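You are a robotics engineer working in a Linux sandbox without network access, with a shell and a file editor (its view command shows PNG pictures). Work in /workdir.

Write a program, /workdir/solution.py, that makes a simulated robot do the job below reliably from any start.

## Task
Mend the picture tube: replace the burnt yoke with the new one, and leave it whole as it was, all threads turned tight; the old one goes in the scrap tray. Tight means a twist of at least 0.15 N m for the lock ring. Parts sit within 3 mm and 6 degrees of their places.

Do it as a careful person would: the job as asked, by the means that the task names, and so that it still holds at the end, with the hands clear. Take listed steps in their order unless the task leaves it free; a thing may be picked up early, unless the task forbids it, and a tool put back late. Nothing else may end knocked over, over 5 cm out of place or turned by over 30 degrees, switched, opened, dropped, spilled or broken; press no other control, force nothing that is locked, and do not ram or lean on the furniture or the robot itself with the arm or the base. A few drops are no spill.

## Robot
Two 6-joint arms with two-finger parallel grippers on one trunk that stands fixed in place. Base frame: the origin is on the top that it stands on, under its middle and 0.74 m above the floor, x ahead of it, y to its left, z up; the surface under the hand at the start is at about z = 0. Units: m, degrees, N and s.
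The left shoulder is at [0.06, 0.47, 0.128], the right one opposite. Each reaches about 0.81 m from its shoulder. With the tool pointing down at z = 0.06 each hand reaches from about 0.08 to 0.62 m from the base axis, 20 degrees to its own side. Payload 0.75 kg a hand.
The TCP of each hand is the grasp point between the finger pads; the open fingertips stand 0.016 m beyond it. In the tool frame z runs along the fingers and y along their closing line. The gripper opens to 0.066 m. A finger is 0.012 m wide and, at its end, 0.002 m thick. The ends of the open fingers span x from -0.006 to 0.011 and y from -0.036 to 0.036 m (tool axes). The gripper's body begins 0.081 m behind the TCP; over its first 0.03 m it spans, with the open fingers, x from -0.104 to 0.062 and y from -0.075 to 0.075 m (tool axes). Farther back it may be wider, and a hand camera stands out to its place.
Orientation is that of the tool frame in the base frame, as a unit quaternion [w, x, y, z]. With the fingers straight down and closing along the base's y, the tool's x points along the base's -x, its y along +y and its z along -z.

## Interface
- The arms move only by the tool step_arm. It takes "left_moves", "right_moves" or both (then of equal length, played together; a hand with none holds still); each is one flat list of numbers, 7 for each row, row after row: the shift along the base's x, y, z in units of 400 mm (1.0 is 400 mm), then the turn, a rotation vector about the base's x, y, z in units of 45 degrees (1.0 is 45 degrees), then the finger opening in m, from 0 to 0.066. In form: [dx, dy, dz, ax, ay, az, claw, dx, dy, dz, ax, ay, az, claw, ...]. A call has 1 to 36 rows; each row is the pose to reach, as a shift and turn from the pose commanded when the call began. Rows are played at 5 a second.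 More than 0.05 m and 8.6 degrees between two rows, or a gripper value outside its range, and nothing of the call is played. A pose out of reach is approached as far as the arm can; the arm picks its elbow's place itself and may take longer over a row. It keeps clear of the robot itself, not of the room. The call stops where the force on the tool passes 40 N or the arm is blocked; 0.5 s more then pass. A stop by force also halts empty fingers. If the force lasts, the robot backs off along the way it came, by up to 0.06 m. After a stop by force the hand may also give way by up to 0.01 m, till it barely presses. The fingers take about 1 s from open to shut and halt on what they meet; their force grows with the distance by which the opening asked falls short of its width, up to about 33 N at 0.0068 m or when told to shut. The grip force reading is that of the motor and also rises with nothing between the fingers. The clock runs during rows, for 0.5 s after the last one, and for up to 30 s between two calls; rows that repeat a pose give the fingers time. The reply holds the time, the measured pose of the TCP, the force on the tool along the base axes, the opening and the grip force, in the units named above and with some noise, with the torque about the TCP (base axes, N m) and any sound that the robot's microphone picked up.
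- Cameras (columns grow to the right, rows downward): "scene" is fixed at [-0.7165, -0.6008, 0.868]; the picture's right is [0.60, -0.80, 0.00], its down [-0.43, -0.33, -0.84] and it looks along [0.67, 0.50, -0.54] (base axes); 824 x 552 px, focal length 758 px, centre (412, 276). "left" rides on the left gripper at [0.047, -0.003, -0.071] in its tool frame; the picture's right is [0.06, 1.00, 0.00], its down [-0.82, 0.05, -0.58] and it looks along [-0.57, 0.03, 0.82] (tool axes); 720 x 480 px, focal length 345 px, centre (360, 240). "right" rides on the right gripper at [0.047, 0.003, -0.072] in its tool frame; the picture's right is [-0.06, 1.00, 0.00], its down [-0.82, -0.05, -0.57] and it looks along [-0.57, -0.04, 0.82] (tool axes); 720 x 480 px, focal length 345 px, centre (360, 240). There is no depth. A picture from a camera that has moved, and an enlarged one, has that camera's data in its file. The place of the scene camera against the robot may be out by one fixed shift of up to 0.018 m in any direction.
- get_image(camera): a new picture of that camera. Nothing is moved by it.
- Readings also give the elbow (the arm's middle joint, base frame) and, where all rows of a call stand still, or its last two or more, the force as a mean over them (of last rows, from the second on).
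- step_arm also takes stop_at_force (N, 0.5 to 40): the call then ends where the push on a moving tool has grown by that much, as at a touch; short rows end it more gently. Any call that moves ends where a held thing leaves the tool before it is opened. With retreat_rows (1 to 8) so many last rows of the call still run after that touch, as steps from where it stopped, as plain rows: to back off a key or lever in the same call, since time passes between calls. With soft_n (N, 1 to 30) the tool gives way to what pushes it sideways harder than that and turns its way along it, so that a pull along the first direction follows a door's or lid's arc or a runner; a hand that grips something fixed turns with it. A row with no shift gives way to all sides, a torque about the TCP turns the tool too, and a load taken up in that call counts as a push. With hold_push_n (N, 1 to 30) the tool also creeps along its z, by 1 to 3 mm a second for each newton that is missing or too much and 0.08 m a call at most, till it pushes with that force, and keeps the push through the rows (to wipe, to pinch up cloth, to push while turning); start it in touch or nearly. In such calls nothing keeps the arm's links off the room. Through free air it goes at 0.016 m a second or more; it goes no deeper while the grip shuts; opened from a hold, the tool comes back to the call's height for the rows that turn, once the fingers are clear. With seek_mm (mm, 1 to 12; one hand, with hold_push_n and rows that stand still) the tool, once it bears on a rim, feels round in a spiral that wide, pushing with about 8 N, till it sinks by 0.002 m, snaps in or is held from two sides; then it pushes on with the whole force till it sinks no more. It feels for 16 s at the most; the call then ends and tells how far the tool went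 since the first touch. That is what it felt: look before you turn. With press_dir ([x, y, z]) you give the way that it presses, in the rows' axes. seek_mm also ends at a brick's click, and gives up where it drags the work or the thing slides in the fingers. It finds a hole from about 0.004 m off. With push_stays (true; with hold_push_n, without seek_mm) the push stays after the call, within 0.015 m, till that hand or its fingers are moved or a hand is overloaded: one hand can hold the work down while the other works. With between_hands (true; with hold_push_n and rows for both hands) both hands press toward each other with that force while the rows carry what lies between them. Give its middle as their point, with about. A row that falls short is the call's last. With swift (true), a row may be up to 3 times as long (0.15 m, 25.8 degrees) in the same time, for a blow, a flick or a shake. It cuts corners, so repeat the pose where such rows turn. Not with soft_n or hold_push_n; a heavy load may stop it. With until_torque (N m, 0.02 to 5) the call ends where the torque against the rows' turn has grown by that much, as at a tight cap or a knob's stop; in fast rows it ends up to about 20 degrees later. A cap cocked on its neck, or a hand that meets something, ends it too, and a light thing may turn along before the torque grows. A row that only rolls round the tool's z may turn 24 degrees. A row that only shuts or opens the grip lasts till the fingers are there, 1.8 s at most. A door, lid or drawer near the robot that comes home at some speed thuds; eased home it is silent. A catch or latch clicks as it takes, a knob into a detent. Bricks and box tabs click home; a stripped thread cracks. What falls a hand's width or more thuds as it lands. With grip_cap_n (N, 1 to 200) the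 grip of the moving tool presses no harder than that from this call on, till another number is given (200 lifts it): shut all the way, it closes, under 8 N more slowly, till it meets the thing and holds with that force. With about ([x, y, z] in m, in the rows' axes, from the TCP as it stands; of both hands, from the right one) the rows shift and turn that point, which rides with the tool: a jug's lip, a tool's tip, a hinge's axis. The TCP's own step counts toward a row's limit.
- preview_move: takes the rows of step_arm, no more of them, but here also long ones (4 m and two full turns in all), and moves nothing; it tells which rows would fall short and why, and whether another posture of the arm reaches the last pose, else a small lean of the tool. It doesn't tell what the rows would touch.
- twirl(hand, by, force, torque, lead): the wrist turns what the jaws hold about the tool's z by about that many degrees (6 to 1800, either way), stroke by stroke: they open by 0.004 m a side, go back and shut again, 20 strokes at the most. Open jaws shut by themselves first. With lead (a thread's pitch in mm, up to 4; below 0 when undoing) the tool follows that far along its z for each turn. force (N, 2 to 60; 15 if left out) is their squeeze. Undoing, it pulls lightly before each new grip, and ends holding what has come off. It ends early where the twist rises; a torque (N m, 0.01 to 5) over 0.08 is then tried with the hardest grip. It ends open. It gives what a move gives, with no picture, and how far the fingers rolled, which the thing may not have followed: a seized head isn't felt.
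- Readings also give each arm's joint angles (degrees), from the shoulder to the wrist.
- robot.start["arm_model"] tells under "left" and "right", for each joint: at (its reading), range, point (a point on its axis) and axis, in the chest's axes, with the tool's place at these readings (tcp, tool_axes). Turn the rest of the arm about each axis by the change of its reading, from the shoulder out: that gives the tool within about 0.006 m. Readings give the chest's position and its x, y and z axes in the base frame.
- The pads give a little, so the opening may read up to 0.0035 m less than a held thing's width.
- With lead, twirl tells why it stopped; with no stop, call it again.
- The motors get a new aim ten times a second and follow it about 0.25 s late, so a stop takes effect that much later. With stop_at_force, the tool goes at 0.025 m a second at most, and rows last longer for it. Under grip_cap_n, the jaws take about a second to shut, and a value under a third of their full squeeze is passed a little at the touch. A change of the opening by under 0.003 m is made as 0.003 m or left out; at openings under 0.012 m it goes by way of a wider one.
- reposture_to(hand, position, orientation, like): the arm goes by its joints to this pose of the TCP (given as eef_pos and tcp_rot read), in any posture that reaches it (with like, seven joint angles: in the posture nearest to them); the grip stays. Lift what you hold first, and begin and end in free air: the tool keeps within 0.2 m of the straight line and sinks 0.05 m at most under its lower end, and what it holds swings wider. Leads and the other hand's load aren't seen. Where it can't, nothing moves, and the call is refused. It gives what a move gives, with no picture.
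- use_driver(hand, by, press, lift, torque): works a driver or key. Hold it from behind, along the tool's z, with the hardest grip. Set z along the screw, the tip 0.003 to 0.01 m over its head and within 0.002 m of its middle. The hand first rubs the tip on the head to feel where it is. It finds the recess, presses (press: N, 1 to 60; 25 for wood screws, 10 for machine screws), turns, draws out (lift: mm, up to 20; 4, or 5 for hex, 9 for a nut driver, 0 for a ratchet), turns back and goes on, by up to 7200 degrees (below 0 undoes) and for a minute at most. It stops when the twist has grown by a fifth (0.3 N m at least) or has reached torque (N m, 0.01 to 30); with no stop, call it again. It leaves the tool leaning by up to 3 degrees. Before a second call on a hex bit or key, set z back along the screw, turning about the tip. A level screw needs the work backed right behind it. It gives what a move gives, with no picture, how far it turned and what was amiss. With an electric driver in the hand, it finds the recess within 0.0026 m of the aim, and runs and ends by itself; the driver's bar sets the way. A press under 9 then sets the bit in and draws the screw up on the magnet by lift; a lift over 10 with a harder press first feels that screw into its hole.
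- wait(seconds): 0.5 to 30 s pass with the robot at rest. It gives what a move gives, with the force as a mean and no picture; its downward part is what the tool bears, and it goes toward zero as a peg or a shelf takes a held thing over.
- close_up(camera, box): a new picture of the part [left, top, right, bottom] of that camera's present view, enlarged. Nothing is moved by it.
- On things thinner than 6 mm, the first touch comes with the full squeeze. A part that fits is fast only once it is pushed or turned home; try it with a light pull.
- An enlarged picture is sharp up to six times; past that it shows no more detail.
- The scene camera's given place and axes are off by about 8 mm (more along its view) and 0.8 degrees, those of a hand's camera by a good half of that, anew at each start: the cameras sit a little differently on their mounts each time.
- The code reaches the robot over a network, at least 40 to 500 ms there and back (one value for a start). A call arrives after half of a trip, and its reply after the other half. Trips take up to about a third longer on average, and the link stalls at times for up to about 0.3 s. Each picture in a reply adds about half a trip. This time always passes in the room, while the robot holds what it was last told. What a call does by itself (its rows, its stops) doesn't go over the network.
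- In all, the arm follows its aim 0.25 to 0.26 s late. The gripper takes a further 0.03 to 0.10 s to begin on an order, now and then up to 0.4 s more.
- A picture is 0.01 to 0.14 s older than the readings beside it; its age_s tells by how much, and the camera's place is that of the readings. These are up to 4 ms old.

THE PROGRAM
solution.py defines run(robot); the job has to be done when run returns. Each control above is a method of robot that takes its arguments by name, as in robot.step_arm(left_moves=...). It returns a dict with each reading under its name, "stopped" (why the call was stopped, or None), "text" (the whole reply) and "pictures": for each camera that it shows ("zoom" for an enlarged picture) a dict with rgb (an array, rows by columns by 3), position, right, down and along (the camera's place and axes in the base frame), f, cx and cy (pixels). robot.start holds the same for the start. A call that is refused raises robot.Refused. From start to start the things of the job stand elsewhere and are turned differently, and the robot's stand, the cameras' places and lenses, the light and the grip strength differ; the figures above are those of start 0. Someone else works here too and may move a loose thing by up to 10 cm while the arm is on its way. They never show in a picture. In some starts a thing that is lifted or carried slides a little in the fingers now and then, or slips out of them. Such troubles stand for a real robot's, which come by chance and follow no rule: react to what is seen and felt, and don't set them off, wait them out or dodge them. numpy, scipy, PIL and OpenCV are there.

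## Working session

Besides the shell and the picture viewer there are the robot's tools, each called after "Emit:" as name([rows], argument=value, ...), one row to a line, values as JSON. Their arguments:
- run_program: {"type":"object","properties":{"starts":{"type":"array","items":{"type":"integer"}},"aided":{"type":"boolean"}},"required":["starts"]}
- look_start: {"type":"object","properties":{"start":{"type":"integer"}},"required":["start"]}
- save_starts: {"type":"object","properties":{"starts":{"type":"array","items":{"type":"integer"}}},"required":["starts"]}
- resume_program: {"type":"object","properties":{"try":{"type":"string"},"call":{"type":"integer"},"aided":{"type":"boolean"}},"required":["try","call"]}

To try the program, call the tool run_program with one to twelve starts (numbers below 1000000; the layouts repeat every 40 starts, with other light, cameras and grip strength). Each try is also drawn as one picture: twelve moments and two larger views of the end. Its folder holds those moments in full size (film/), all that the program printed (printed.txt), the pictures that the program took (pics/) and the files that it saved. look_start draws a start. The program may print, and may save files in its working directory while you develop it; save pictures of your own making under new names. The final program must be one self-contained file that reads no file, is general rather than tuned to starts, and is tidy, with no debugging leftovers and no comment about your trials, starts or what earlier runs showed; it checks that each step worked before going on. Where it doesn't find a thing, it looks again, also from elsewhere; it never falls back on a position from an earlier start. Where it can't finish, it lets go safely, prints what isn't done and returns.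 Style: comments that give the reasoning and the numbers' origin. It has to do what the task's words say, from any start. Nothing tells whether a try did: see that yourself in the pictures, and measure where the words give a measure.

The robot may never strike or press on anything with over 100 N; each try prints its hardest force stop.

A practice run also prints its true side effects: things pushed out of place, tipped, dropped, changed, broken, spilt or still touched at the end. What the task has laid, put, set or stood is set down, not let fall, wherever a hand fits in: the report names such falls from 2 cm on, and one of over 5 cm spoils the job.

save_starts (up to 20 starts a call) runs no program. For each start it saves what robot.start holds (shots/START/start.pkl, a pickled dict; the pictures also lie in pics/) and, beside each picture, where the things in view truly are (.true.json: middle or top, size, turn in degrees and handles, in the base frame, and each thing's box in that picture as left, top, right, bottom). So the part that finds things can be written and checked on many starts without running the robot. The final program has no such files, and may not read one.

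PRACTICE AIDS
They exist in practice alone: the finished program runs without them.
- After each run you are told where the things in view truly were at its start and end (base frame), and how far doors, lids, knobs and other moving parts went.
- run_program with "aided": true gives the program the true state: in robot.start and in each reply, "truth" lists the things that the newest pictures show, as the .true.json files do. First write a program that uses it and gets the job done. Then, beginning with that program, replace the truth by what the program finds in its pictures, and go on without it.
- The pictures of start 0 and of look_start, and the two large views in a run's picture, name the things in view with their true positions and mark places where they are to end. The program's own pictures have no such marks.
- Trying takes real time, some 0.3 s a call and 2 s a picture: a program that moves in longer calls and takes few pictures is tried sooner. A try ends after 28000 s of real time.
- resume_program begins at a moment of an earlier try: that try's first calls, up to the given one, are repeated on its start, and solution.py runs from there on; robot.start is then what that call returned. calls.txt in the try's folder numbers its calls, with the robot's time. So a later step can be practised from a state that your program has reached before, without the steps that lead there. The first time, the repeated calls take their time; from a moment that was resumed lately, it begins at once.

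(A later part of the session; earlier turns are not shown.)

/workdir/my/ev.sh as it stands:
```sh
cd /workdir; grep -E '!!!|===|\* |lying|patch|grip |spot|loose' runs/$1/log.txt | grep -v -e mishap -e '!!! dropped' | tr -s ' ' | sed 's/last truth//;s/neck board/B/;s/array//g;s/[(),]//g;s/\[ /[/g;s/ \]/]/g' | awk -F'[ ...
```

```bash
cd /workdir; for s in 6 7; do echo ==== $s; bash my/ev.sh 026_start$s 150 | grep -v -e loose -e '=== on' | head -100; done
```

```text
==== 6
[162] * set down lock ring [43.6 -260.7 -1.4] -151.6 w 65.8 |  [0.04 -0.262] 0.0 -152.0 0
[162] === off blue ring right
[162] grip blue ring cost 0.01 w 32 heading 90
[165] grip blue ring cost 0.01 w 32 heading 90
[169] * gripped blue ring [169.9 -98.4 145.6] -89.6 w 35.9 |  [0.169 -0.1] 0.145 -90.0 0
[174] spot ['288 -448 c0.10']
[189] * set down blue ring [288.3 -447.2 1.1] 105.0 w 65.8 |  [0.28 -0.45] 0.0 104.0 0
[189] grip lock ring cost 0.03 w 28.5 heading 73
[197] * gripped lock ring [44.2 -260.4 -1.9] -151.5 w 33.9 |  [0.04 -0.262] 0.0 -152.0 0
[198] !!! RECOVERED lock ring
[200] spot ['44 -260 c0.02']
[201] !!! DROP lock ring dist 101 foot 196
[207] === track lock ring
[214] lying lock ring 0.97 0.94 [0 58 36] [0 49 39] tilt 20 [83. -198. 10.]
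[214] * tracked lock ring [85. -197.4 4.3] -56.2 T20 w 65.8 |  [0.08 -0.2] -0.002 -82.0 158
[214] !!! turned by truth
[214] grip lock ring cost 6.41 w 27.5 heading 48 LEAN 35 tilt 160
[217] lying lock ring 0.68 [0 39 28] [4. 3.1 -1.1 -0.9 0.2 0.]
[220] lying lock ring 0.80 [0 75 21] [-3.2 -3.3 1.7 1.7 -2.6 1.9]
[221] grip lock ring cost 6.54 w 27.5 heading -130 LEAN -12 tilt 158
[225] lying lock ring 1.00 [0 60 39] [-0.9 -0.8 -0.2 -0.9 0.5 0.2]
[228] lying lock ring 0.86 [0 75 25] [0.1 0.4 -0.2 0.2 -0.3 0.4]
[230] * gripped lock ring [81.6 -200.2 15.7] -61.9 T158 w 34.1 |  [0.08 -0.2] -0.002 -81.0 157
[231] spot ['320 -602 c0.02']
[246] * set down lock ring [321.1 -602.7 21.8] 120.6 T128 w 66.0 |  [0.307 -0.608] -0.005 90.0 126
[246] === track lock ring
[254] lying lock ring 0.94 0.97 [0 54 38] [0 57 38] tilt 5 [305. -609. 8.]
[254] * tracked lock ring [304.6 -609.2 15.] 0.0 T180 w 66.0 |  [0.307 -0.608] -0.005 90.0 126
[254] grip lock ring cost 5.34 w 27.5 heading -5 LEAN -42 tilt 180
[258] lying lock ring 0.06 [0 6 0] [16.2 -10.8 -0.7 -0.1 -0.1 -0.2]
[258] !!! the lock ring is not where it was
[263] === track lock ring
[270] lying lock ring 0.78 0.98 [0 32 28] [0 59 38] tilt 5 [361. -625. 9.]
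[270] * tracked lock ring [360.4 -625.5 14.9] 0.0 T180 w 66.0 |  [0.307 -0.608] -0.005 90.0 126
[270] grip lock ring cost 5.35 w 27.5 heading -65 LEAN 45 tilt 180
[274] lying lock ring 0.80 [0 38 50] [0.1 -2.3 -1.6 0.3 -0.4 0.1]
[277] lying lock ring 0.87 [0 53 58] [0.7 -0.7 0.4 0.8 0. -0.2]
[281] * gripped lock ring [361.3 -628.5 13.6] 45.6 T179 w 33.7 |  [0.352 -0.628] 0.0 67.0 180
[282] spot ['321 -601 c0.14']
[297] * set down lock ring [321.7 -601. 18.] -134.2 T93 w 65.8 |  [0.303 -0.598] -0.002 120.0 90
[297] === track lock ring
[305] lying lock ring 0.85 0.93 [0 46 53] [0 58 51] tilt 90 [314. -595. 19.]
[305] * tracked lock ring [318.9 -591.6 19.3] 117.7 T90 w 65.8 |  [0.303 -0.598] -0.002 120.0 90
[305] grip lock ring cost 1.77 w 27.5 heading 30 LEAN 45 tilt 90
[308] lying lock ring 0.92 [0 55 36] [-0.2 -2.4 1.6 0.9 0. 0.1]
[311] lying lock ring 0.97 [0 77 38] [0.5 -0.1 -0.4 3.4 0.4 0.2]
[316] * gripped lock ring [319.1 -594.1 20.6] 114.0 T92 w 33.2 |  [0.304 -0.599] -0.002 120.0 90
[317] spot ['292 -588 c0.03']
[330] * set down lock ring [292.7 -587.8 5.] 102.5 T2 w 66.0 |  [0.284 -0.588] 0.0 94.0 0
[330] === track lock ring
[337] lying lock ring 0.96 0.94 [0 56 38] [0 54 37] tilt 0 [295. -585. 7.]
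[337] * tracked lock ring [294.2 -585.7 2.2] 34.6 w 66.0 |  [0.284 -0.588] 0.0 94.0 0
[337] grip lock ring cost 0.01 w 28.5 heading -40
[345] * gripped lock ring [294.2 -586.1 2.1] 33.3 w 33.9 |  [0.284 -0.589] 0.0 94.0 0
[346] !!! RECOVERED lock ring
[347] !!! DROP lock ring dist 283 foot 211
[353] === track lock ring
[360] lying lock ring 0.98 0.83 [0 58 28] [0 44 32] tilt 2 [288. -395. 6.]
[360] * tracked lock ring [287.8 -395. -0.] 149.2 w 65.8 |  [0.282 -0.399] 0.0 -74.0 180
[360] !!! turned by truth
[360] grip lock ring cost 5.87 w 27.5 heading 74 LEAN 35 tilt 180
[363] lying lock ring 0.71 [0 32 40] [3.4 -0.2 0.6 0.2 -0.3 0.]
[366] lying lock ring 0.68 [0 54 25] [0.5 0.6 -0.6 2.9 -1.3 -0.2]
[368] * gripped lock ring [291.7 -394.6 12.] 155.6 T177 w 33.0 |  [0.282 -0.399] 0.0 -74.0 180
[369] spot ['322 -604 c0.03']
[383] * set down lock ring [321. -603. 17.7] 104.1 T103 w 66.0 |  [0.309 -0.606] -0.006 -90.0 90
[383] === track lock ring
[390] lying lock ring 0.75 0.95 [0 41 42] [0 46 47] tilt 89 [319. -590. 18.]
[390] * tracked lock ring [324.9 -590.1 18.4] 92.5 T91 w 66.0 |  [0.309 -0.594] -0.001 90.0 90
[390] grip lock ring cost 2.10 w 27.5 heading 2 LEAN 25 tilt 91
[394] lying lock ring 0.93 [0 56 39] [-0.3 -1.2 2. -1.2 0.3 -0.7]
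[397] lying lock ring 0.96 [0 75 35] [0.3 -0.6 -0.4 -1.9 -0.7 -0.3]
[400] * gripped lock ring [325. -591.9 20.] 94.6 T91 w 33.0 |  [0.308 -0.594] -0.001 86.0 90
[401] spot ['318 -603 c0.02']
[414] * set down lock ring [318.5 -602.7 7.8] 121.0 T23 w 66.0 |  [0.307 -0.607] 0.0 31.0 0
[414] === track lock ring
[422] lying lock ring 0.98 0.96 [0 58 38] [0 56 39] tilt 1 [317. -604. 9.]
[422] * tracked lock ring [317.1 -603.9 3.1] 91.6 w 66.0 |  [0.307 -0.607] 0.0 31.0 0
[422] grip lock ring cost 0.01 w 28.5 heading -13
[428] * gripped lock ring [317.3 -604.5 2.6] 91.1 w 33.9 |  [0.307 -0.607] 0.0 31.0 0
[429] !!! RECOVERED lock ring
[429] spot ['44 -260 c0.02']
[445] * set down lock ring [43.9 -259.3 -1.3] 149.9 w 65.8 |  [0.04 -0.26] 0.0 90.0 0
[445] grip lock ring cost 0.03 w 28.5 heading 75
[451] * gripped lock ring [44.4 -258.7 -1.8] 149.8 w 33.9 |  [0.04 -0.26] 0.0 90.0 0
[452] !!! RECOVERED lock ring
[453] !!! DROP lock ring dist 122 foot 192
[459] === track lock ring
[466] lying lock ring 0.63 0.25 [0 8 57] [0 16 10] tilt 74 [109. -209. 20.]
[476] lying lock ring 0.93 0.94 [0 53 38] [0 54 36] tilt 2 [46. -241. 5.]
[476] * tracked lock ring [46. -241.5 -1.2] 146.6 w 65.8 |  [0.041 -0.243] 0.0 117.0 180
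[476] !!! turned by truth
[476] grip lock ring cost 6.22 w 27.5 heading 72 LEAN 12 tilt 180
[480] lying lock ring 0.89 [0 49 38] [-1. -1.3 0. 1.1 -0.8 0.2]
[483] lying lock ring 0.79 [0 65 23] [0.7 1.1 -1. -0.9 0.1 0.3]
[486] * gripped lock ring [45.6 -241.7 9.8] 66.0 T179 w 33.9 |  [0.042 -0.242] 0.001 117.0 180
[487] spot ['320 -602 c0.02']
[501] * set down lock ring [320.2 -602.3 21.8] 135.7 T126 w 65.8 |  [0.306 -0.608] -0.005 89.0 129
[501] === track lock ring
[509] lying lock ring 0.94 0.97 [0 54 39] [0 57 39] tilt 3 [305. -612. 8.]
==== 7
[150] spot ['288 -432 c0.06']
[166] * set down lock ring [288.8 -432. 1.1] 70.6 w 65.7 |  [0.294 -0.435] 0.0 70.0 0
[166] === off blue ring right
[166] grip blue ring cost 0.01 w 32 heading 91
[170] grip blue ring cost 0.01 w 32 heading 91
[176] * gripped blue ring [161. -97.9 146.] -89.4 w 35.7 |  [0.169 -0.1] 0.145 -90.0 0
[180] spot ['64 -244 c0.02']
[195] * set down blue ring [63.8 -243. -0.5] -75.1 w 65.8 |  [0.071 -0.244] 0.0 -76.0 0
[195] grip lock ring cost 0.11 w 28.5 heading -64
[206] * gripped lock ring [288.8 -431.8 0.8] 70.7 w 33.8 |  [0.293 -0.435] 0.0 70.0 0
[207] !!! RECOVERED lock ring
[207] spot ['288 -432 c0.06']
[221] * set down lock ring [288.5 -432.4 1.4] 55.6 w 65.8 |  [0.293 -0.436] 0.0 59.0 0
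[221] grip lock ring cost 0.10 w 28.5 heading -79
[229] * gripped lock ring [288.6 -432.5 0.9] 59.2 w 33.8 |  [0.293 -0.436] 0.0 59.0 0
[230] !!! RECOVERED lock ring
[233] spot ['288 -432 c0.06']
[234] !!! DROP lock ring dist 66 foot 198
[240] === track lock ring
[252] lying lock ring 0.54 0.64 [0 34 23] [0 12 49] tilt 61 [148. -96. 179.]
[261] lying lock ring 0.88 0.92 [0 44 37] [0 52 39] tilt 3 [202. -246. 7.]
[261] * tracked lock ring [202.1 -246.3 1.3] -114.5 w 65.8 |  [0.209 -0.248] 0.0 156.0 180
[261] !!! turned by truth
[261] grip lock ring cost 7.94 w 27.5 heading 21 LEAN 0 tilt 180
[265] lying lock ring 0.94 [0 54 41] [-0.4 0.1 -0.8 -0.1 -1.4 0.5]
[267] lying lock ring 0.96 [0 70 39] [-0. 0. -0.4 0.2 -0.6 0.2]
[271] * gripped lock ring [201.7 -246.2 12.1] -57.6 T178 w 33.8 |  [0.209 -0.247] 0.0 156.0 180
[272] spot ['280 -596 c0.02']
[286] * set down lock ring [280.3 -596. 20.8] -136.2 T135 w 65.8 |  [0.285 -0.608] 0.0 44.0 180
[286] === track lock ring
[293] lying lock ring 0.88 0.88 [0 48 38] [0 48 38] tilt 3 [282. -604. 6.]
[293] * tracked lock ring [282.6 -604.4 12.7] 0.0 T180 w 65.8 |  [0.285 -0.608] 0.0 44.0 180
[293] grip lock ring cost 5.34 w 27.5 heading -8 LEAN -42 tilt 180
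[297] lying lock ring 0.89 [0 49 40] [0.8 -0.4 0.3 0.4 0.5 1.3]
[300] lying lock ring 0.93 [0 66 42] [-0.6 0. -0.4 -0.1 0.9 4.6]
[303] * gripped lock ring [282.8 -604.8 12.5] -153.8 T179 w 33.8 |  [0.285 -0.607] 0.0 44.0 180
[304] spot ['280 -594 c0.02']
[318] * set down lock ring [280.2 -594.8 18.3] 135.1 T92 w 65.7 |  [0.287 -0.604] -0.006 -1.0 90
[318] === track lock ring
[325] lying lock ring 0.90 0.96 [0 49 55] [0 57 58] tilt 89 [284. -601. 18.]
[325] * tracked lock ring [283.6 -594.8 17.9] 1.1 T89 w 65.7 |  [0.287 -0.604] -0.006 -1.0 90
[325] grip lock ring cost 2.17 w 27.5 heading 90 LEAN 25 tilt 89
[328] lying lock ring 0.54 [0 45 11] [0.1 -9.6 -1.9 2.1 -0.3 0.7]
[331] lying lock ring 0.98 [0 68 39] [0.1 8.5 2.9 0.8 -0.3 -0.7]
[332] grip lock ring cost 2.25 w 27.5 heading 89 LEAN 25 tilt 92
[335] lying lock ring 0.54 [0 37 19] [-0.2 -11. -0.5 -0. -0.4 0.2]
[338] lying lock ring 0.96 [0 65 38] [0.3 10.7 0.5 -0.2 -0.2 -0.1]
[339] grip lock ring cost 2.24 w 27.5 heading 89 LEAN 25 tilt 92
[342] lying lock ring 0.66 [0 41 28] [0.4 -7.8 -2.6 2.6 -0.2 -0.2]
[345] lying lock ring 0.96 [0 70 37] [-0.4 8.1 2.4 -0.9 -0.5 -0.]
[346] grip lock ring cost 2.29 w 27.5 heading 90 LEAN 25 tilt 93
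[349] lying lock ring 0.58 [0 39 22] [0.3 -8.8 -1.5 0.6 -0. 0.2]
[352] lying lock ring 0.97 [0 70 38] [-0.4 8.6 1.9 -1.4 0.2 -0.1]
[353] !!! the lock ring does not stay put
[358] === track lock ring
[366] lying lock ring 0.92 1.00 [0 48 55] [0 0 60] tilt 88 [284. -602. 19.]
[366] * tracked lock ring [284. -595.7 19.] -0.5 T88 w 65.7 |  [0.287 -0.604] -0.006 -1.0 90
[366] grip lock ring cost 2.54 w 27.5 heading -90 LEAN -12 tilt 88
[369] lying lock ring 0.95 [0 44 55] [0.1 0.1 -0.3 1.8 -0.1 0.5]
[372] lying lock ring 0.82 [0 54 49] [-0.3 -0.2 -0.6 0.6 -0.2 -0.6]
[375] * gripped lock ring [283.7 -595.8 18.] -0.4 T91 w 32.9 |  [0.288 -0.604] -0.006 -1.0 90
[376] spot ['281 -597 c0.01']
[390] * set down lock ring [280.6 -597.1 8.7] -15.4 T31 w 65.9 |  [0.283 -0.603] 0.0 13.0 0
[390] === track lock ring
[397] lying lock ring 0.87 0.92 [0 47 38] [0 52 39] tilt 0 [281. -600. 7.]
[397] * tracked lock ring [280.4 -600.1 1.7] -165.7 w 65.9 |  [0.283 -0.603] 0.0 13.0 0
[397] grip lock ring cost 0.00 w 28.5 heading -31
[406] * gripped lock ring [280.1 -600. 1.2] -165.8 w 33.8 |  [0.283 -0.603] 0.0 13.0 0
[407] !!! RECOVERED lock ring
[407] spot ['288 -432 c0.06']
[421] * set down lock ring [288.5 -431.4 1.] 134.4 w 65.8 |  [0.293 -0.435] 0.0 -46.0 0
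[421] grip lock ring cost 0.10 w 28.5 heading -61
[428] * gripped lock ring [288.5 -431.6 0.9] 134.5 w 33.8 |  [0.293 -0.435] 0.0 -46.0 0
[429] !!! RECOVERED lock ring
[431] spot ['288 -432 c0.06']
[432] !!! DROP lock ring dist 66 foot 198
[438] === track lock ring
[450] lying lock ring 0.57 0.34 [0 18 40] [0 21 19] tilt 89 [149. -109. 177.]
[459] lying lock ring 0.93 0.98 [0 46 39] [0 50 38] tilt 0 [100. -239. 6.]
[459] * tracked lock ring [100.1 -239. 0.5] -37.7 w 66.0 |  [0.107 -0.24] 0.0 -69.0 0
[459] grip lock ring cost 1.54 w 28.5 heading 7
[469] * gripped lock ring [100.1 -239.1 0.1] -37.9 w 33.8 |  [0.107 -0.24] 0.0 -69.0 0
[470] !!! RECOVERED lock ring
[470] spot ['288 -432 c0.06']
[485] * set down lock ring [289. -431.8 0.9] -135.1 w 65.8 |  [0.294 -0.435] 0.0 -166.0 0
[485] grip blue ring cost 0.01 w 32 heading 105
[493] * gripped blue ring [63.6 -242.9 -0.5] -75.1 w 35.7 |  [0.07 -0.244] 0.0 -76.0 0
[494] !!! RECOVERED blue ring
[496] spot ['64 -244 c0.02']
[497] !!! DROP blue ring dist 93 foot 196
[503] === track blue ring
[510] lying blue ring 0.40 0.04 [24] [2] tilt 75 [68. -152. 19.]
[526] lying blue ring 0.90 0.90 [54] [52] tilt 1 [4. -345. 2.]
[526] * tracked blue ring [4.1 -345.2 -1.6] 165.3 w 65.7 |  [0.01 -0.344] 0.0 -15.0 180
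[526] grip blue ring cost 3.48 w 31 heading 105 LEAN -42 tilt 0
[535] * gripped blue ring [3.9 -344.1 -0.3] 165.6 w 35.7 |  [0.01 -0.345] 0.0 -15.0 180
[536] spot ['296 -580 c0.03']
[550] * set down blue ring [294.8 -580.2 0.] 59.7 T0 w 65.8 |  [0.297 -0.583] 0.0 -121.0 180
[550] === track blue ring
[557] lying blue ring 0.87 0.75 [52] [45] tilt 14 [294. -580. 5.]
```

```bash
cd /workdir; echo ==== 6; bash my/ev.sh 026_start6 509 | grep -v -e loose -e '=== on'; for s in 8; do echo ==== $s; bash my/ev.sh 026_start$s 100 | grep -v -e loose -e '=== on' -e spot| head -90; done; echo ==== 11;  bash my/ev.sh 026_start11 270 | grep -v -e '=== on' | head -60
```

```text
==== 6
[509] lying lock ring 0.94 0.97 [0 54 39] [0 57 39] tilt 3 [305. -612. 8.]
[509] * tracked lock ring [304.6 -612.3 14.9] 0.0 T180 w 65.8 |  [0.306 -0.608] -0.005 89.0 129
[509] grip lock ring cost 5.34 w 27.5 heading -9 LEAN -42 tilt 180
[513] lying lock ring 0.91 [0 51 39] [1.2 0.1 -0.8 0.3 1.1 -0.1]
[516] lying lock ring 0.99 [0 74 45] [-0.2 -0. -0.8 -0. 0.5 -0.3]
[521] * gripped lock ring [305.7 -612.2 13.4] -61.2 T178 w 33.9 |  [0.297 -0.614] 0.001 66.0 180
[522] spot ['314 -598 c0.02']
[537] * set down lock ring [315.1 -598.5 19.1] -119.9 T93 w 65.8 |  [0.309 -0.604] -0.001 15.0 90
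[537] === track lock ring
[544] lying lock ring 0.91 0.91 [0 42 55] [0 52 50] tilt 89 [319. -601. 19.]
[544] * tracked lock ring [317.1 -595.2 19.1] 16.1 T89 w 65.8 |  [0.309 -0.604] -0.001 15.0 90
[544] grip lock ring cost 2.45 w 27.5 heading 105 LEAN 12 tilt 89
[547] lying lock ring 0.97 [0 58 48] [0.2 -0.1 0.8 0.5 -0.8 0.1]
[549] lying lock ring 0.99 [0 74 43] [-0. -0.7 0.2 1.1 -1.8 0.4]
[551] * gripped lock ring [317.4 -596. 20.] 19.6 T90 w 33.2 |  [0.309 -0.604] -0.001 15.0 90
[552] spot ['319 -602 c0.02']
[565] * set down lock ring [318.1 -602.1 11.] -59.3 T35 w 66.0 |  [0.31 -0.605] 0.0 -54.0 0
[565] === track lock ring
[573] lying lock ring 0.90 0.92 [0 50 38] [0 52 38] tilt 1 [320. -602. 9.]
[573] * tracked lock ring [319.7 -602.3 3.] 65.5 w 66.0 |  [0.31 -0.605] 0.0 -54.0 0
[573] grip lock ring cost 0.01 w 28.5 heading -39
[581] * gripped lock ring [319.8 -602.5 2.2] 65.8 w 33.9 |  [0.31 -0.605] 0.0 -54.0 0
[582] !!! RECOVERED lock ring
[583] !!! DROP lock ring dist 329 foot 181
[589] === track lock ring
[596] lying lock ring 0.90 0.95 [0 27 25] [0 20 0] tilt 12 [280. -443. 10.]
==== 8
[101] * set down B [276.7 -316.5 -2.3] 30.0 w 65.7 |  [0.273 -0.303] 0.0 33.0 0
[101] grip B cost 0.05 w 22 heading 120
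[108] * gripped B [276.8 -316. -2.1] 30.3 w 27.0 |  [0.273 -0.303] 0.0 32.0 0
[109] !!! RECOVERED B
[112] !!! DROP B dist 106 foot 194
[118] === track B
[125] lying B 0.07 0.14 [1 2 0] [0 2 13] tilt 89 [215. -243. 23.]
[146] patch 0.80 0.80 [294. -454. 4.]
[155] lying B 0.88 0.89 [0 53 54] [0 60 47] tilt 179 [293. -453. 10.]
[155] * tracked B [293.1 -452.7 22.2] -166.7 T179 w 65.7 |  [0.295 -0.438] 0.0 73.0 180
[155] grip B cost 3.50 w 40 heading -20 LEAN -42 tilt 179
[159] lying B 0.81 [0 70 37] [0.5 0.4 -0.1 -0.9 0.2 0.5]
[162] lying B 0.86 [0 102 37] [0.5 0.1 -0.7 0.4 0.5 0.2]
[167] * gripped B [294.1 -452.3 21.4] -139.4 T180 w 44.8 |  [0.295 -0.439] 0.0 73.0 180
[182] * set down B [323. -398.1 16.9] 151.3 T79 w 65.7 |  [0.311 -0.405] 0.0 152.0 0
[182] === track B
[189] lying B 0.61 0.59 [0 63 14] [0 41 19] tilt 179 [310. -420. 9.]
[201] lying B 0.82 0.88 [0 42 0] [0 45 0] tilt 1 [310. -421. 9.]
[201] * tracked B [310.3 -420.7 -3.5] 59.7 T1 w 65.7 |  [0.311 -0.405] 0.0 152.0 0
[201] grip B cost 1.52 w 40 heading -30 LEAN -12 tilt 1
[204] lying B 0.93 [0 70 0] [0.7 0.2 0.6 0.2 0.5 0.1]
[206] lying B 0.93 [0 98 0] [0.3 0.4 -0.4 0.5 0.2 -0.]
[209] * gripped B [311.3 -420.1 -3.3] 59.8 T1 w 44.8 |  [0.311 -0.405] 0.0 152.0 0
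[226] * set down B [283.4 -335.7 -2.9] 149.8 w 65.7 |  [0.281 -0.322] 0.0 152.0 0
[226] grip B cost 0.10 w 22 heading -120
[235] * gripped B [284.2 -334.9 -2.2] 149.8 w 27.0 |  [0.28 -0.321] 0.0 152.0 0
[236] !!! RECOVERED B
[237] !!! DROP B dist 132 foot 182
[243] === track B
[250] lying B 0.98 0.92 [0 48 0] [0 57 0] tilt 0 [241. -264. 11.]
[250] * tracked B [240.6 -264. -0.9] -159.0 w 65.7 |  [0.234 -0.251] 0.0 -157.0 0
[250] grip B cost 1.53 w 22 heading 111
[258] * gripped B [239.8 -263.2 -1.5] -159.0 w 27.0 |  [0.234 -0.251] 0.0 -157.0 0
[259] !!! RECOVERED B
[260] !!! DROP B dist 106 foot 169
[266] === track B
[273] lying B 0.62 0.53 [0 53 21] [0 49 16] tilt 179 [221. -243. 11.]
[283] lying B 0.94 0.82 [0 58 0] [0 51 0] tilt 1 [221. -242. 11.]
[283] * tracked B [220.9 -242.4 -0.9] -143.1 w 65.7 |  [0.214 -0.231] 0.0 -141.0 0
[283] grip B cost 1.57 w 22 heading -53
[292] * gripped B [221.3 -242.3 -1.3] -143.2 w 27.0 |  [0.214 -0.231] 0.0 -141.0 0
[293] !!! RECOVERED B
[294] !!! DROP B dist 117 foot 131
[300] === track B
[307] lying B 0.95 0.88 [0 63 0] [0 43 0] tilt 1 [210. -244. 11.]
[307] * tracked B [210.6 -244.5 -0.9] -128.5 w 65.7 |  [0.203 -0.233] 0.0 -126.0 0
[307] grip B cost 1.57 w 22 heading -38
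[315] * gripped B [210.6 -244.7 -1.3] -128.4 w 27.0 |  [0.203 -0.234] 0.0 -126.0 0
[316] !!! RECOVERED B
[319] !!! DROP B dist 108 foot 181
[325] === track B
[333] lying B 0.41 0.00 [8 1 0] [0 0 0] tilt 76 [238. -192. 22.]
[354] patch 0.86 0.86 [130. -266. 4.]
[362] lying B 0.80 0.89 [0 60 36] [0 62 46] tilt 177 [129. -266. 13.]
[362] * tracked B [128.8 -265.4 24.6] -10.3 T177 w 65.7 |  [0.122 -0.257] 0.0 137.0 180
[362] grip B cost 5.98 w 40 heading 134 LEAN -12 tilt 177
[365] lying B 0.78 [0 80 29] [0.4 1.4 -0.6 0.6 0.3 0.2]
[368] lying B 0.89 [0 115 40] [-0.3 -0.1 0.1 0.6 -0.4 0.2]
[369] * gripped B [128.9 -264.2 24.1] -43.8 T178 w 44.8 |  [0.123 -0.257] 0.0 136.0 180
[384] * set down B [324.1 -397.5 22.8] 62.7 T110 w 65.7 |  [0.335 -0.362] 0.0 59.0 180
[384] === track B
[391] lying B 0.92 0.89 [0 60 50] [0 61 47] tilt 178 [336. -377. 10.]
[391] * tracked B [336.6 -377.1 22.1] -147.3 T178 w 65.7 |  [0.335 -0.362] 0.0 59.0 180
[391] grip B cost 3.58 w 40 heading -33 LEAN -42 tilt 178
[395] lying B 0.83 [0 72 38] [0.2 -0.4 -0.5 0.2 -1.4 0.4]
[399] lying B 0.80 [0 103 28] [0.4 0.5 0. 0.7 -0.1 -0.1]
[400] * gripped B [337.2 -377. 21.6] -72.3 T179 w 44.8 |  [0.335 -0.362] 0.0 59.0 180
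[418] * set down B [323.6 -398.3 16.9] 148.4 T80 w 65.7 |  [0.312 -0.404] 0.0 150.0 0
[418] === track B
[426] lying B 0.65 0.61 [0 63 19] [0 46 17] tilt 180 [312. -418. 9.]
[437] lying B 0.64 0.67 [0 52 25] [0 61 22] tilt 178 [311. -419. 9.]
[437] * tracked B [309.9 -422.2 0.3] 146.3 w 65.7 |  [0.312 -0.404] 0.0 150.0 0
[437] grip B cost 0.03 w 22 heading 56
[445] * gripped B [312.1 -418.1 -3.5] 147.4 w 27.0 |  [0.312 -0.404] 0.0 149.0 0
[446] !!! RECOVERED B
[447] !!! DROP B dist 136 foot 176
[453] === track B
[461] lying B 0.60 0.65 [0 47 20] [0 57 24] tilt 179 [231. -274. 12.]
[471] lying B 0.67 0.55 [0 51 28] [0 51 13] tilt 178 [231. -274. 11.]
[471] * tracked B [230.3 -277.1 0.1] -144.0 w 65.7 |  [0.224 -0.262] 0.0 -141.0 0
[471] grip B cost 1.67 w 40 heading 36 LEAN -0 tilt 0
[480] * gripped B [230.3 -273.3 -1.9] -143.6 w 44.8 |  [0.224 -0.262] 0.0 -141.0 0
[497] * set down B [276.2 -311.9 -2.7] 135.2 w 65.7 |  [0.272 -0.298] 0.0 137.0 0
[497] grip B cost 0.14 w 22 heading 45
[505] * gripped B [276.3 -311.4 -2.2] 135.1 w 27.0 |  [0.272 -0.297] 0.0 137.0 0
[506] !!! RECOVERED B
[509] !!! DROP B dist 97 foot 207
[515] === track B
[522] lying B 0.33 0.00 [0 0 30] [0 0 0] tilt 60 [221. -202. 20.]
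[544] patch 0.72 0.72 [504. -614. 4.]
==== 11
[271] * gripped burnt yoke [169.4 -99.1 84.8] -79.3 w 41.3 |  [0.17 -0.1] 0.085 -82.0 0
[281] spot ['168 68 c0.00']
[293] loose burnt yoke '0.89' [38 0 34 51 51 60] [-0.3 -0.2 0.5 -0.5 0.6 -1.7]
[293] * set down burnt yoke [168. 67. -0.4] -91.7 w 66.0 |  [0.168 0.067] 0.0 -91.0 0
[293] grip burnt yoke cost 0.03 w 38 heading 28
[296] loose burnt yoke '0.96' [34 0 36 55 56 60] [-0.1 0.1 0.1 -0.5 0.7 0.1]
[300] loose burnt yoke '0.89' [40 0 35 63 47 60] [-0.1 -0.3 0.1 -0.6 0.7 -0.]
[305] * gripped burnt yoke [167.8 66.7 -0.2] -91.7 w 41.0 |  [0.168 0.067] 0.0 -91.0 0
[306] !!! RECOVERED burnt yoke
[307] !!! DROP burnt yoke dist 85 foot 219
[313] === track burnt yoke
[325] lying burnt yoke 0.38 0.08 [0 1 8 4 15] [0 0 3 0 3] tilt 121 [120. -97. 186.]
[346] patch 0.92 0.82 [122. 152. 4.]
[355] lying burnt yoke 0.38 0.12 [0 1 10 3 19] [0 0 0 0 8] tilt 64 [124. 194. 40.]
[355] patch 0.89 0.79 [65. 150. 4.]
[362] lying burnt yoke 0.45 0.20 [0 1 9 1 27] [0 1 4 0 9] tilt 83 [55. 184. 32.]
[362] patch 0.95 0.75 [173. 233. 4.]
[370] lying burnt yoke 0.60 0.80 [0 0 14 8 30] [15 3 16 31 8] tilt 102 [172. 268. 26.]
[390] patch 0.96 0.81 [540. 40. 4.]
[399] lying burnt yoke 0.15 0.21 [13 0 0 0 0] [0 0 0 0 18] tilt 119 [488. 13. 31.]
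[399] patch 0.94 0.74 [552. -604. 4.]
[407] lying burnt yoke 0.51 0.07 [9 5 3 7 16] [1 0 2 1 0] tilt 88 [547. -639. 32.]
[407] patch 0.88 0.68 [54. 155. 4.]
[417] lying burnt yoke 0.33 0.10 [17 6 8 0 1] [0 0 0 0 7] tilt 108 [52. 180. 29.]
[435] patch 0.87 0.87 [196. 275. 4.]
[443] lying burnt yoke 0.62 0.77 [19 3 10 2 24] [24 13 8 1 28] tilt 102 [173. 269. 26.]
[443] patch 0.91 0.61 [342. 238. 4.]
[450] lying burnt yoke 0.27 0.06 [0 12 0 0 0] [4 2 0 0 0] tilt 15 [351. 255. 31.]
[450] patch 0.90 0.60 [32. 279. 4.]
[458] lying burnt yoke 0.32 0.16 [21 1 4 2 3] [0 0 0 0 14] tilt 76 [62. 268. 37.]
[478] patch 0.73 0.73 [658. -597. 4.]
[484] lying burnt yoke 0.38 0.36 [0 0 0 0 24] [0 0 0 14 4] tilt 57 [672. -571. 39.]
[484] patch 0.58 0.58 [474. -745. 4.]
[490] lying burnt yoke 0.35 0.06 [0 0 1 3 27] [0 0 0 2 0] tilt 38 [524. -740. 38.]
[490] patch 0.66 0.56 [117. -204. 4.]
[498] lying burnt yoke 0.52 0.00 [0 0 0 0 27] [0 0 0 0 0] tilt 77 [136. -181. 37.]
[518] patch 0.78 0.78 [686. 616. 4.]
[524] lying burnt yoke 0.45 0.29 [0 6 0 8 0] [0 2 0 6 0] tilt 16 [740. 611. 32.]
[524] patch 0.77 0.77 [736. 637. 4.]
[524] patch 0.77 0.62 [653. 206. 4.]
[530] lying burnt yoke 0.38 0.38 [0 0 0 2 28] [0 0 0 28 3] tilt 55 [666. 198. 39.]
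[550] patch 0.91 0.81 [126. 151. 4.]
[560] lying burnt yoke 0.26 0.31 [15 1 9 0 0] [0 0 7 1 17] tilt 90 [119. 194. 32.]
[560] patch 0.98 0.38 [401. -106. 4.]
[568] lying burnt yoke 0.52 0.20 [17 15 3 3 10] [0 0 0 0 9] tilt 135 [403. -96. 31.]
[568] patch 0.93 0.33 [511. 4. 4.]
[574] lying burnt yoke 0.57 0.39 [0 0 0 0 27] [0 0 2 0 16] tilt 154 [486. -19. 32.]
[594] patch 0.70 0.45 [33. 229. 4.]
```

```bash
cd /workdir; echo ==== 15; bash my/ev.sh 026_start15 70 | grep -v -e loose -e '=== on' | awk '!/patch/' | head -64; echo; grep -n -B3 -A3 'stopped in row' runs/026_start15/log.txt | cut -c1-220 | head -60
```

```text
==== 15
[73] * survey new yoke [226.2 232.2 -0.4] -46.7 |  [0.227 0.232] 0.0 -47.0 0
[73] * survey scrap tray [209.8 -329.9 -0.4] 89.8 |  [0.21 -0.33] 0.0 90.0 0
[73] grip new yoke cost 0.03 w 38 heading -107
[84] * gripped new yoke [226.9 232.2 0.] -46.5 w 40.9 |  [0.228 0.232] 0.0 -47.0 0
[85] !!! RECOVERED new yoke
[87] spot ['128 180 c0.00']
[88] !!! DROP new yoke dist 74 foot 231
[94] === track new yoke
[106] lying new yoke 0.53 0.47 [17 25 0 6 2] [0 21 0 13 0] tilt 18 [135. -3. 193.]
[137] lying new yoke 0.40 0.09 [1 22 0 4 34] [0 0 1 0 5] tilt 151 [-292. 528. 30.]
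[146] lying new yoke 0.07 0.00 [0 0 0 0 5] [0 0 0 0 0] tilt 166 [171. -208. 30.]
[157] lying new yoke 0.30 0.04 [0 16 1 6 25] [0 0 1 0 4] tilt 125 [-244. 387. 31.]
[183] lying new yoke 0.52 0.24 [0 0 0 28 19] [18 0 0 0 0] tilt 119 [158. 82. 31.]
[190] lying new yoke 0.42 0.30 [0 0 1 19 17] [0 1 11 2 16] tilt 112 [126. 86. 29.]
[199] lying new yoke 0.72 0.15 [0 12 0 1 0] [0 6 0 0 0] tilt 46 [155. 424. 40.]
[226] lying new yoke 0.27 0.16 [0 2 6 0 11] [9 0 2 0 8] tilt 119 [-22. -338. 30.]
[234] lying new yoke 0.51 0.31 [0 0 1 24 14] [0 2 12 1 15] tilt 110 [162. -87. 32.]
[241] lying new yoke 0.41 0.15 [0 0 0 1 29] [0 0 1 11 0] tilt 91 [192. 8. 32.]
[268] lying new yoke 0.52 0.21 [1 0 0 22 22] [0 0 10 2 7] tilt 125 [144. 85. 33.]
[275] lying new yoke 0.38 0.10 [1 0 5 5 44] [0 1 0 7 0] tilt 45 [-107. 138. 39.]
[325] lying new yoke 0.69 0.34 [0 24 0 15 13] [0 9 0 12 0] tilt 16 [-276. 542. 33.]
[333] lying new yoke 0.23 0.15 [0 3 12 1 14] [0 8 2 14 0] tilt 75 [-314. 359. 35.]
[341] lying new yoke 0.30 0.11 [0 0 9 5 29] [7 2 2 5 0] tilt 61 [-248. 384. 38.]
[373] lying new yoke 0.95 0.23 [0 30 0 12 0] [2 12 0 1 0] tilt 37 [-285. -504. 38.]
[382] lying new yoke 0.81 0.82 [0 0 0 0 26] [0 0 0 0 18] tilt 75 [112. -52. 37.]
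[385] !!! the right arm did not get through
[391] === track new yoke
[398] !!! the right arm did not get through
[404] === track new yoke
[413] !!! the right arm did not get through
[419] === track new yoke
[431] lying new yoke 0.32 0.29 [0 0 12 0 21] [0 0 9 1 17] tilt 135 [-128. -456. 27.]
[459] lying new yoke 0.24 0.24 [0 0 10 0 14] [0 0 6 0 17] tilt 104 [-268. -678. 29.]
[464] !!! the right arm was stopped stopped in row 6 right hand: the force on the tool passed its limit at 40 N the readings are from after 
[470] === track new yoke
[475] !!! the right arm was stopped stopped in row 11 right hand: the arm was blocked hand on something outside; the commanded pose is now t
[481] === track new yoke
[483] !!! the right arm was stopped stopped in row 8 right hand: the arm was blocked hand on something outside; the commanded pose is now th
[489] !!! the right arm was stopped stopped in row 4 right hand: the force on the tool passed its limit at 49 N the readings are from after 
[495] === track new yoke
[497] !!! the right arm was stopped stopped in row 12 right hand: the arm was blocked hand on something outside; the commanded pose is now t
[503] !!! the right arm was stopped stopped in row 7 right hand: the force on the tool passed its limit at 40 N the readings are from after 
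[509] === track new yoke
[516] lying new yoke 0.04 0.03 [0 0 0 0 2] [0 0 0 0 2] tilt 150 [-258. -393. 27.]
[547] lying new yoke 0.49 0.79 [0 28 0 3 0] [0 32 0 9 0] tilt 16 [-291. -518. 32.]
[557] lying new yoke 0.26 0.12 [0 0 3 0 21] [0 0 0 0 9] tilt 151 [10. -329. 30.]
[564] lying new yoke 0.79 0.88 [0 0 0 0 27] [0 0 0 0 22] tilt 75 [117. -51. 36.]
[564] * tracked new yoke [116.3 -72.8 30.8] 179.3 T75 w 66.1 |  [1.296 -0.329] -0.758 21.0 102
[567] grip new yoke cost 15.51 w 37 heading -91 LEAN 0 tilt 75
[570] lying new yoke 0.16 [0 16 0 1 6] [-11.7 12.9 1.3 -0.5 0.1 -0.7]
[570] !!! the new yoke is not where it was
[575] === track new yoke
[587] lying new yoke 0.58 0.27 [0 10 0 24 0] [10 6 1 6 2] tilt 13 [130. 43. 188.]

236-[458]       follow 51 [ 1 -1  1  1 -1  1] miss [-0.02 -0.5   0.22  0.07  0.09  0.09] lag [ 0.04 -1.47 -0.31  0.06 -0.1  -0.01] F [-3.  -1.5  1.1]
237-[459]     lying new yoke 0.24 0.24 [ 0  0 10  0 14] [ 0  0  6  0 17] tilt 104 [-268. -678.   29.]
238-[459]     patch 0.90 0.65 [-265. -514.    4.]
239:[464]    >> step_arm stopped in row 6 (right hand): the force on the tool passed its limit at 40 N (the readings are from after the stop); the commanded pose is now the measured one | 
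240:[464] !!! the right arm was stopped (stopped in row 6 (right hand): the force on the tool passed its limit at 40 N (the readings are from after the stop); the commanded pose is now the measured one)
241-[464]   * mishap new yoke None None w 66.1 | last truth [1.296, -0.329] -0.758 21.0 102
242-[469]       follow 3 [ 0  1 -1  0  1  0] miss [ 0.11 -0.39  0.13  0.21 -0.53  0.36] lag [-0.06  0.02 -0.84  0.08  0.28  0.03] F [11.6 -1.7 -8.2]
243-[470]       follow 6 [-1  1 -1  1  1 -1] miss [ 0.07  0.55 -0.82  0.15  0.07  0.84] lag [-0.06 -0.2  -0.77  0.1  -0.01 -0.22] F [ 16.8  -2.  -10.9]
244-[470] === track new yoke
245-[472]       follow 13 [-1 -1  1  1 -1  1] miss [-0.06 -0.07  0.11 -0.06  0.1  -0.22] lag [-0.02 -1.75 -0.19  0.18 -0.05  0.04] F [-8.2  2.3  3.3]
246:[475]    >> step_arm stopped in row 11 (right hand): the arm was blocked (hand on something outside); the commanded pose is now the measured one | 
247:[475] !!! the right arm was stopped (stopped in row 11 (right hand): the arm was blocked (hand on something outside); the commanded pose is now the measured one)
248-[475]   * mishap new yoke None None w 66.1 | last truth [1.296, -0.329] -0.758 21.0 102
249-[480]       follow 3 [ 0  1 -1  0  1  0] miss [ 0.2  -0.17  0.28 -0.02  0.2   0.65] lag [ 0.02  0.11 -1.22 -0.02  0.03  0.17] F [ 13.6  -1.3 -12.1]
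250-[481]       follow 3 [-1 -1  1  1 -1  0] miss [ 0.04 -0.39  0.73 -0.23 -0.48 -0.35] lag [-0.06 -1.78 -0.13  0.15  0.01  0.82] F [-8.2  1.8  7.9]
251-[481] === track new yoke
252:[483]    >> step_arm stopped in row 8 (right hand): the arm was blocked (hand on something outside); the commanded pose is now the measured one | 
253:[483] !!! the right arm was stopped (stopped in row 8 (right hand): the arm was blocked (hand on something outside); the commanded pose is now the measured one)
254-[483]   * mishap new yoke None None w 66.1 | last truth [1.296, -0.329] -0.758 21.0 102
255-[488]       follow 3 [ 0  1 -1  0  1  1] miss [-0.04  0.14  0.03  0.    0.25  0.06] lag [ 0.04  0.01 -1.07  0.    0.14 -0.08] F [ 6.6 -2.5 -6.7]
256:[489]    >> step_arm stopped in row 4 (right hand): the force on the tool passed its limit at 49 N (the readings are from after the stop); the commanded pose is now the measured one | 
257:[489] !!! the right arm was stopped (stopped in row 4 (right hand): the force on the tool passed its limit at 49 N (the readings are from after the stop); the commanded pose is now the measured one)
258-[489]   * mishap new yoke None None w 66.1 | last truth [1.296, -0.329] -0.758 21.0 102
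259-[494]       follow 3 [ 0  1 -1  0  1 -1] miss [ 0.1  -0.19  0.18  0.19 -0.27  0.65] lag [ 0.    0.09 -1.05 -0.1   0.28  0.24] F [ 11.7  -2.3 -10. ]
260-[495]       follow 2 [-1 -1  1  1 -1  0] miss [-0.18  0.02 -0.07  0.25 -0.13 -0.9 ] lag [-0.03 -2.    0.27  0.03 -0.25  0.89] F [-8.7  2.3  6.3]
261-[495] === track new yoke
262:[497]    >> step_arm stopped in row 12 (right hand): the arm was blocked (hand on something outside); the commanded pose is now the measured one | 
263:[497] !!! the right arm was stopped (stopped in row 12 (right hand): the arm was blocked (hand on something outside); the commanded pose is now the measured one)
264-[497]   * mishap new yoke None None w 66.1 | last truth [1.296, -0.329] -0.758 21.0 102
265-[502]       follow 3 [ 0  1 -1  0  1  0] miss [ 0.03 -0.11 -0.15  0.17 -0.06  0.24] lag [-0.02 -0.01 -0.95 -0.03  0.13  0.07] F [11.1 -2.1 -7.4]
266:[503]    >> step_arm stopped in row 7 (right hand): the force on the tool passed its limit at 40 N (the readings are from after the stop); the commanded pose is now the measured one | 
267:[503] !!! the right arm was stopped (stopped in row 7 (right hand): the force on the tool passed its limit at 40 N (the readings are from after the stop); the commanded pose is now the measured one)
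268-[503]   * mishap new yoke None None w 66.1 | last truth [1.296, -0.329] -0.758 21.0 102
269-[508]       follow 3 [ 0  1 -1  0  1  0] miss [ 0.01 -0.06  0.3  -0.07 -0.01 -0.17] lag [-0.03 -0.07 -1.03  0.07  0.1   0.07] F [ 9.  -2.1 -8.8]
270-[509]       follow 2 [-1 -1 -1  1  1  0] miss [-0.03 -0.09  0.53 -0.07 -0.21  0.06] lag [-0.13 -1.99 -0.87  0.16  0.09 -0.11] F [-1.   0.1 -2.5]
```

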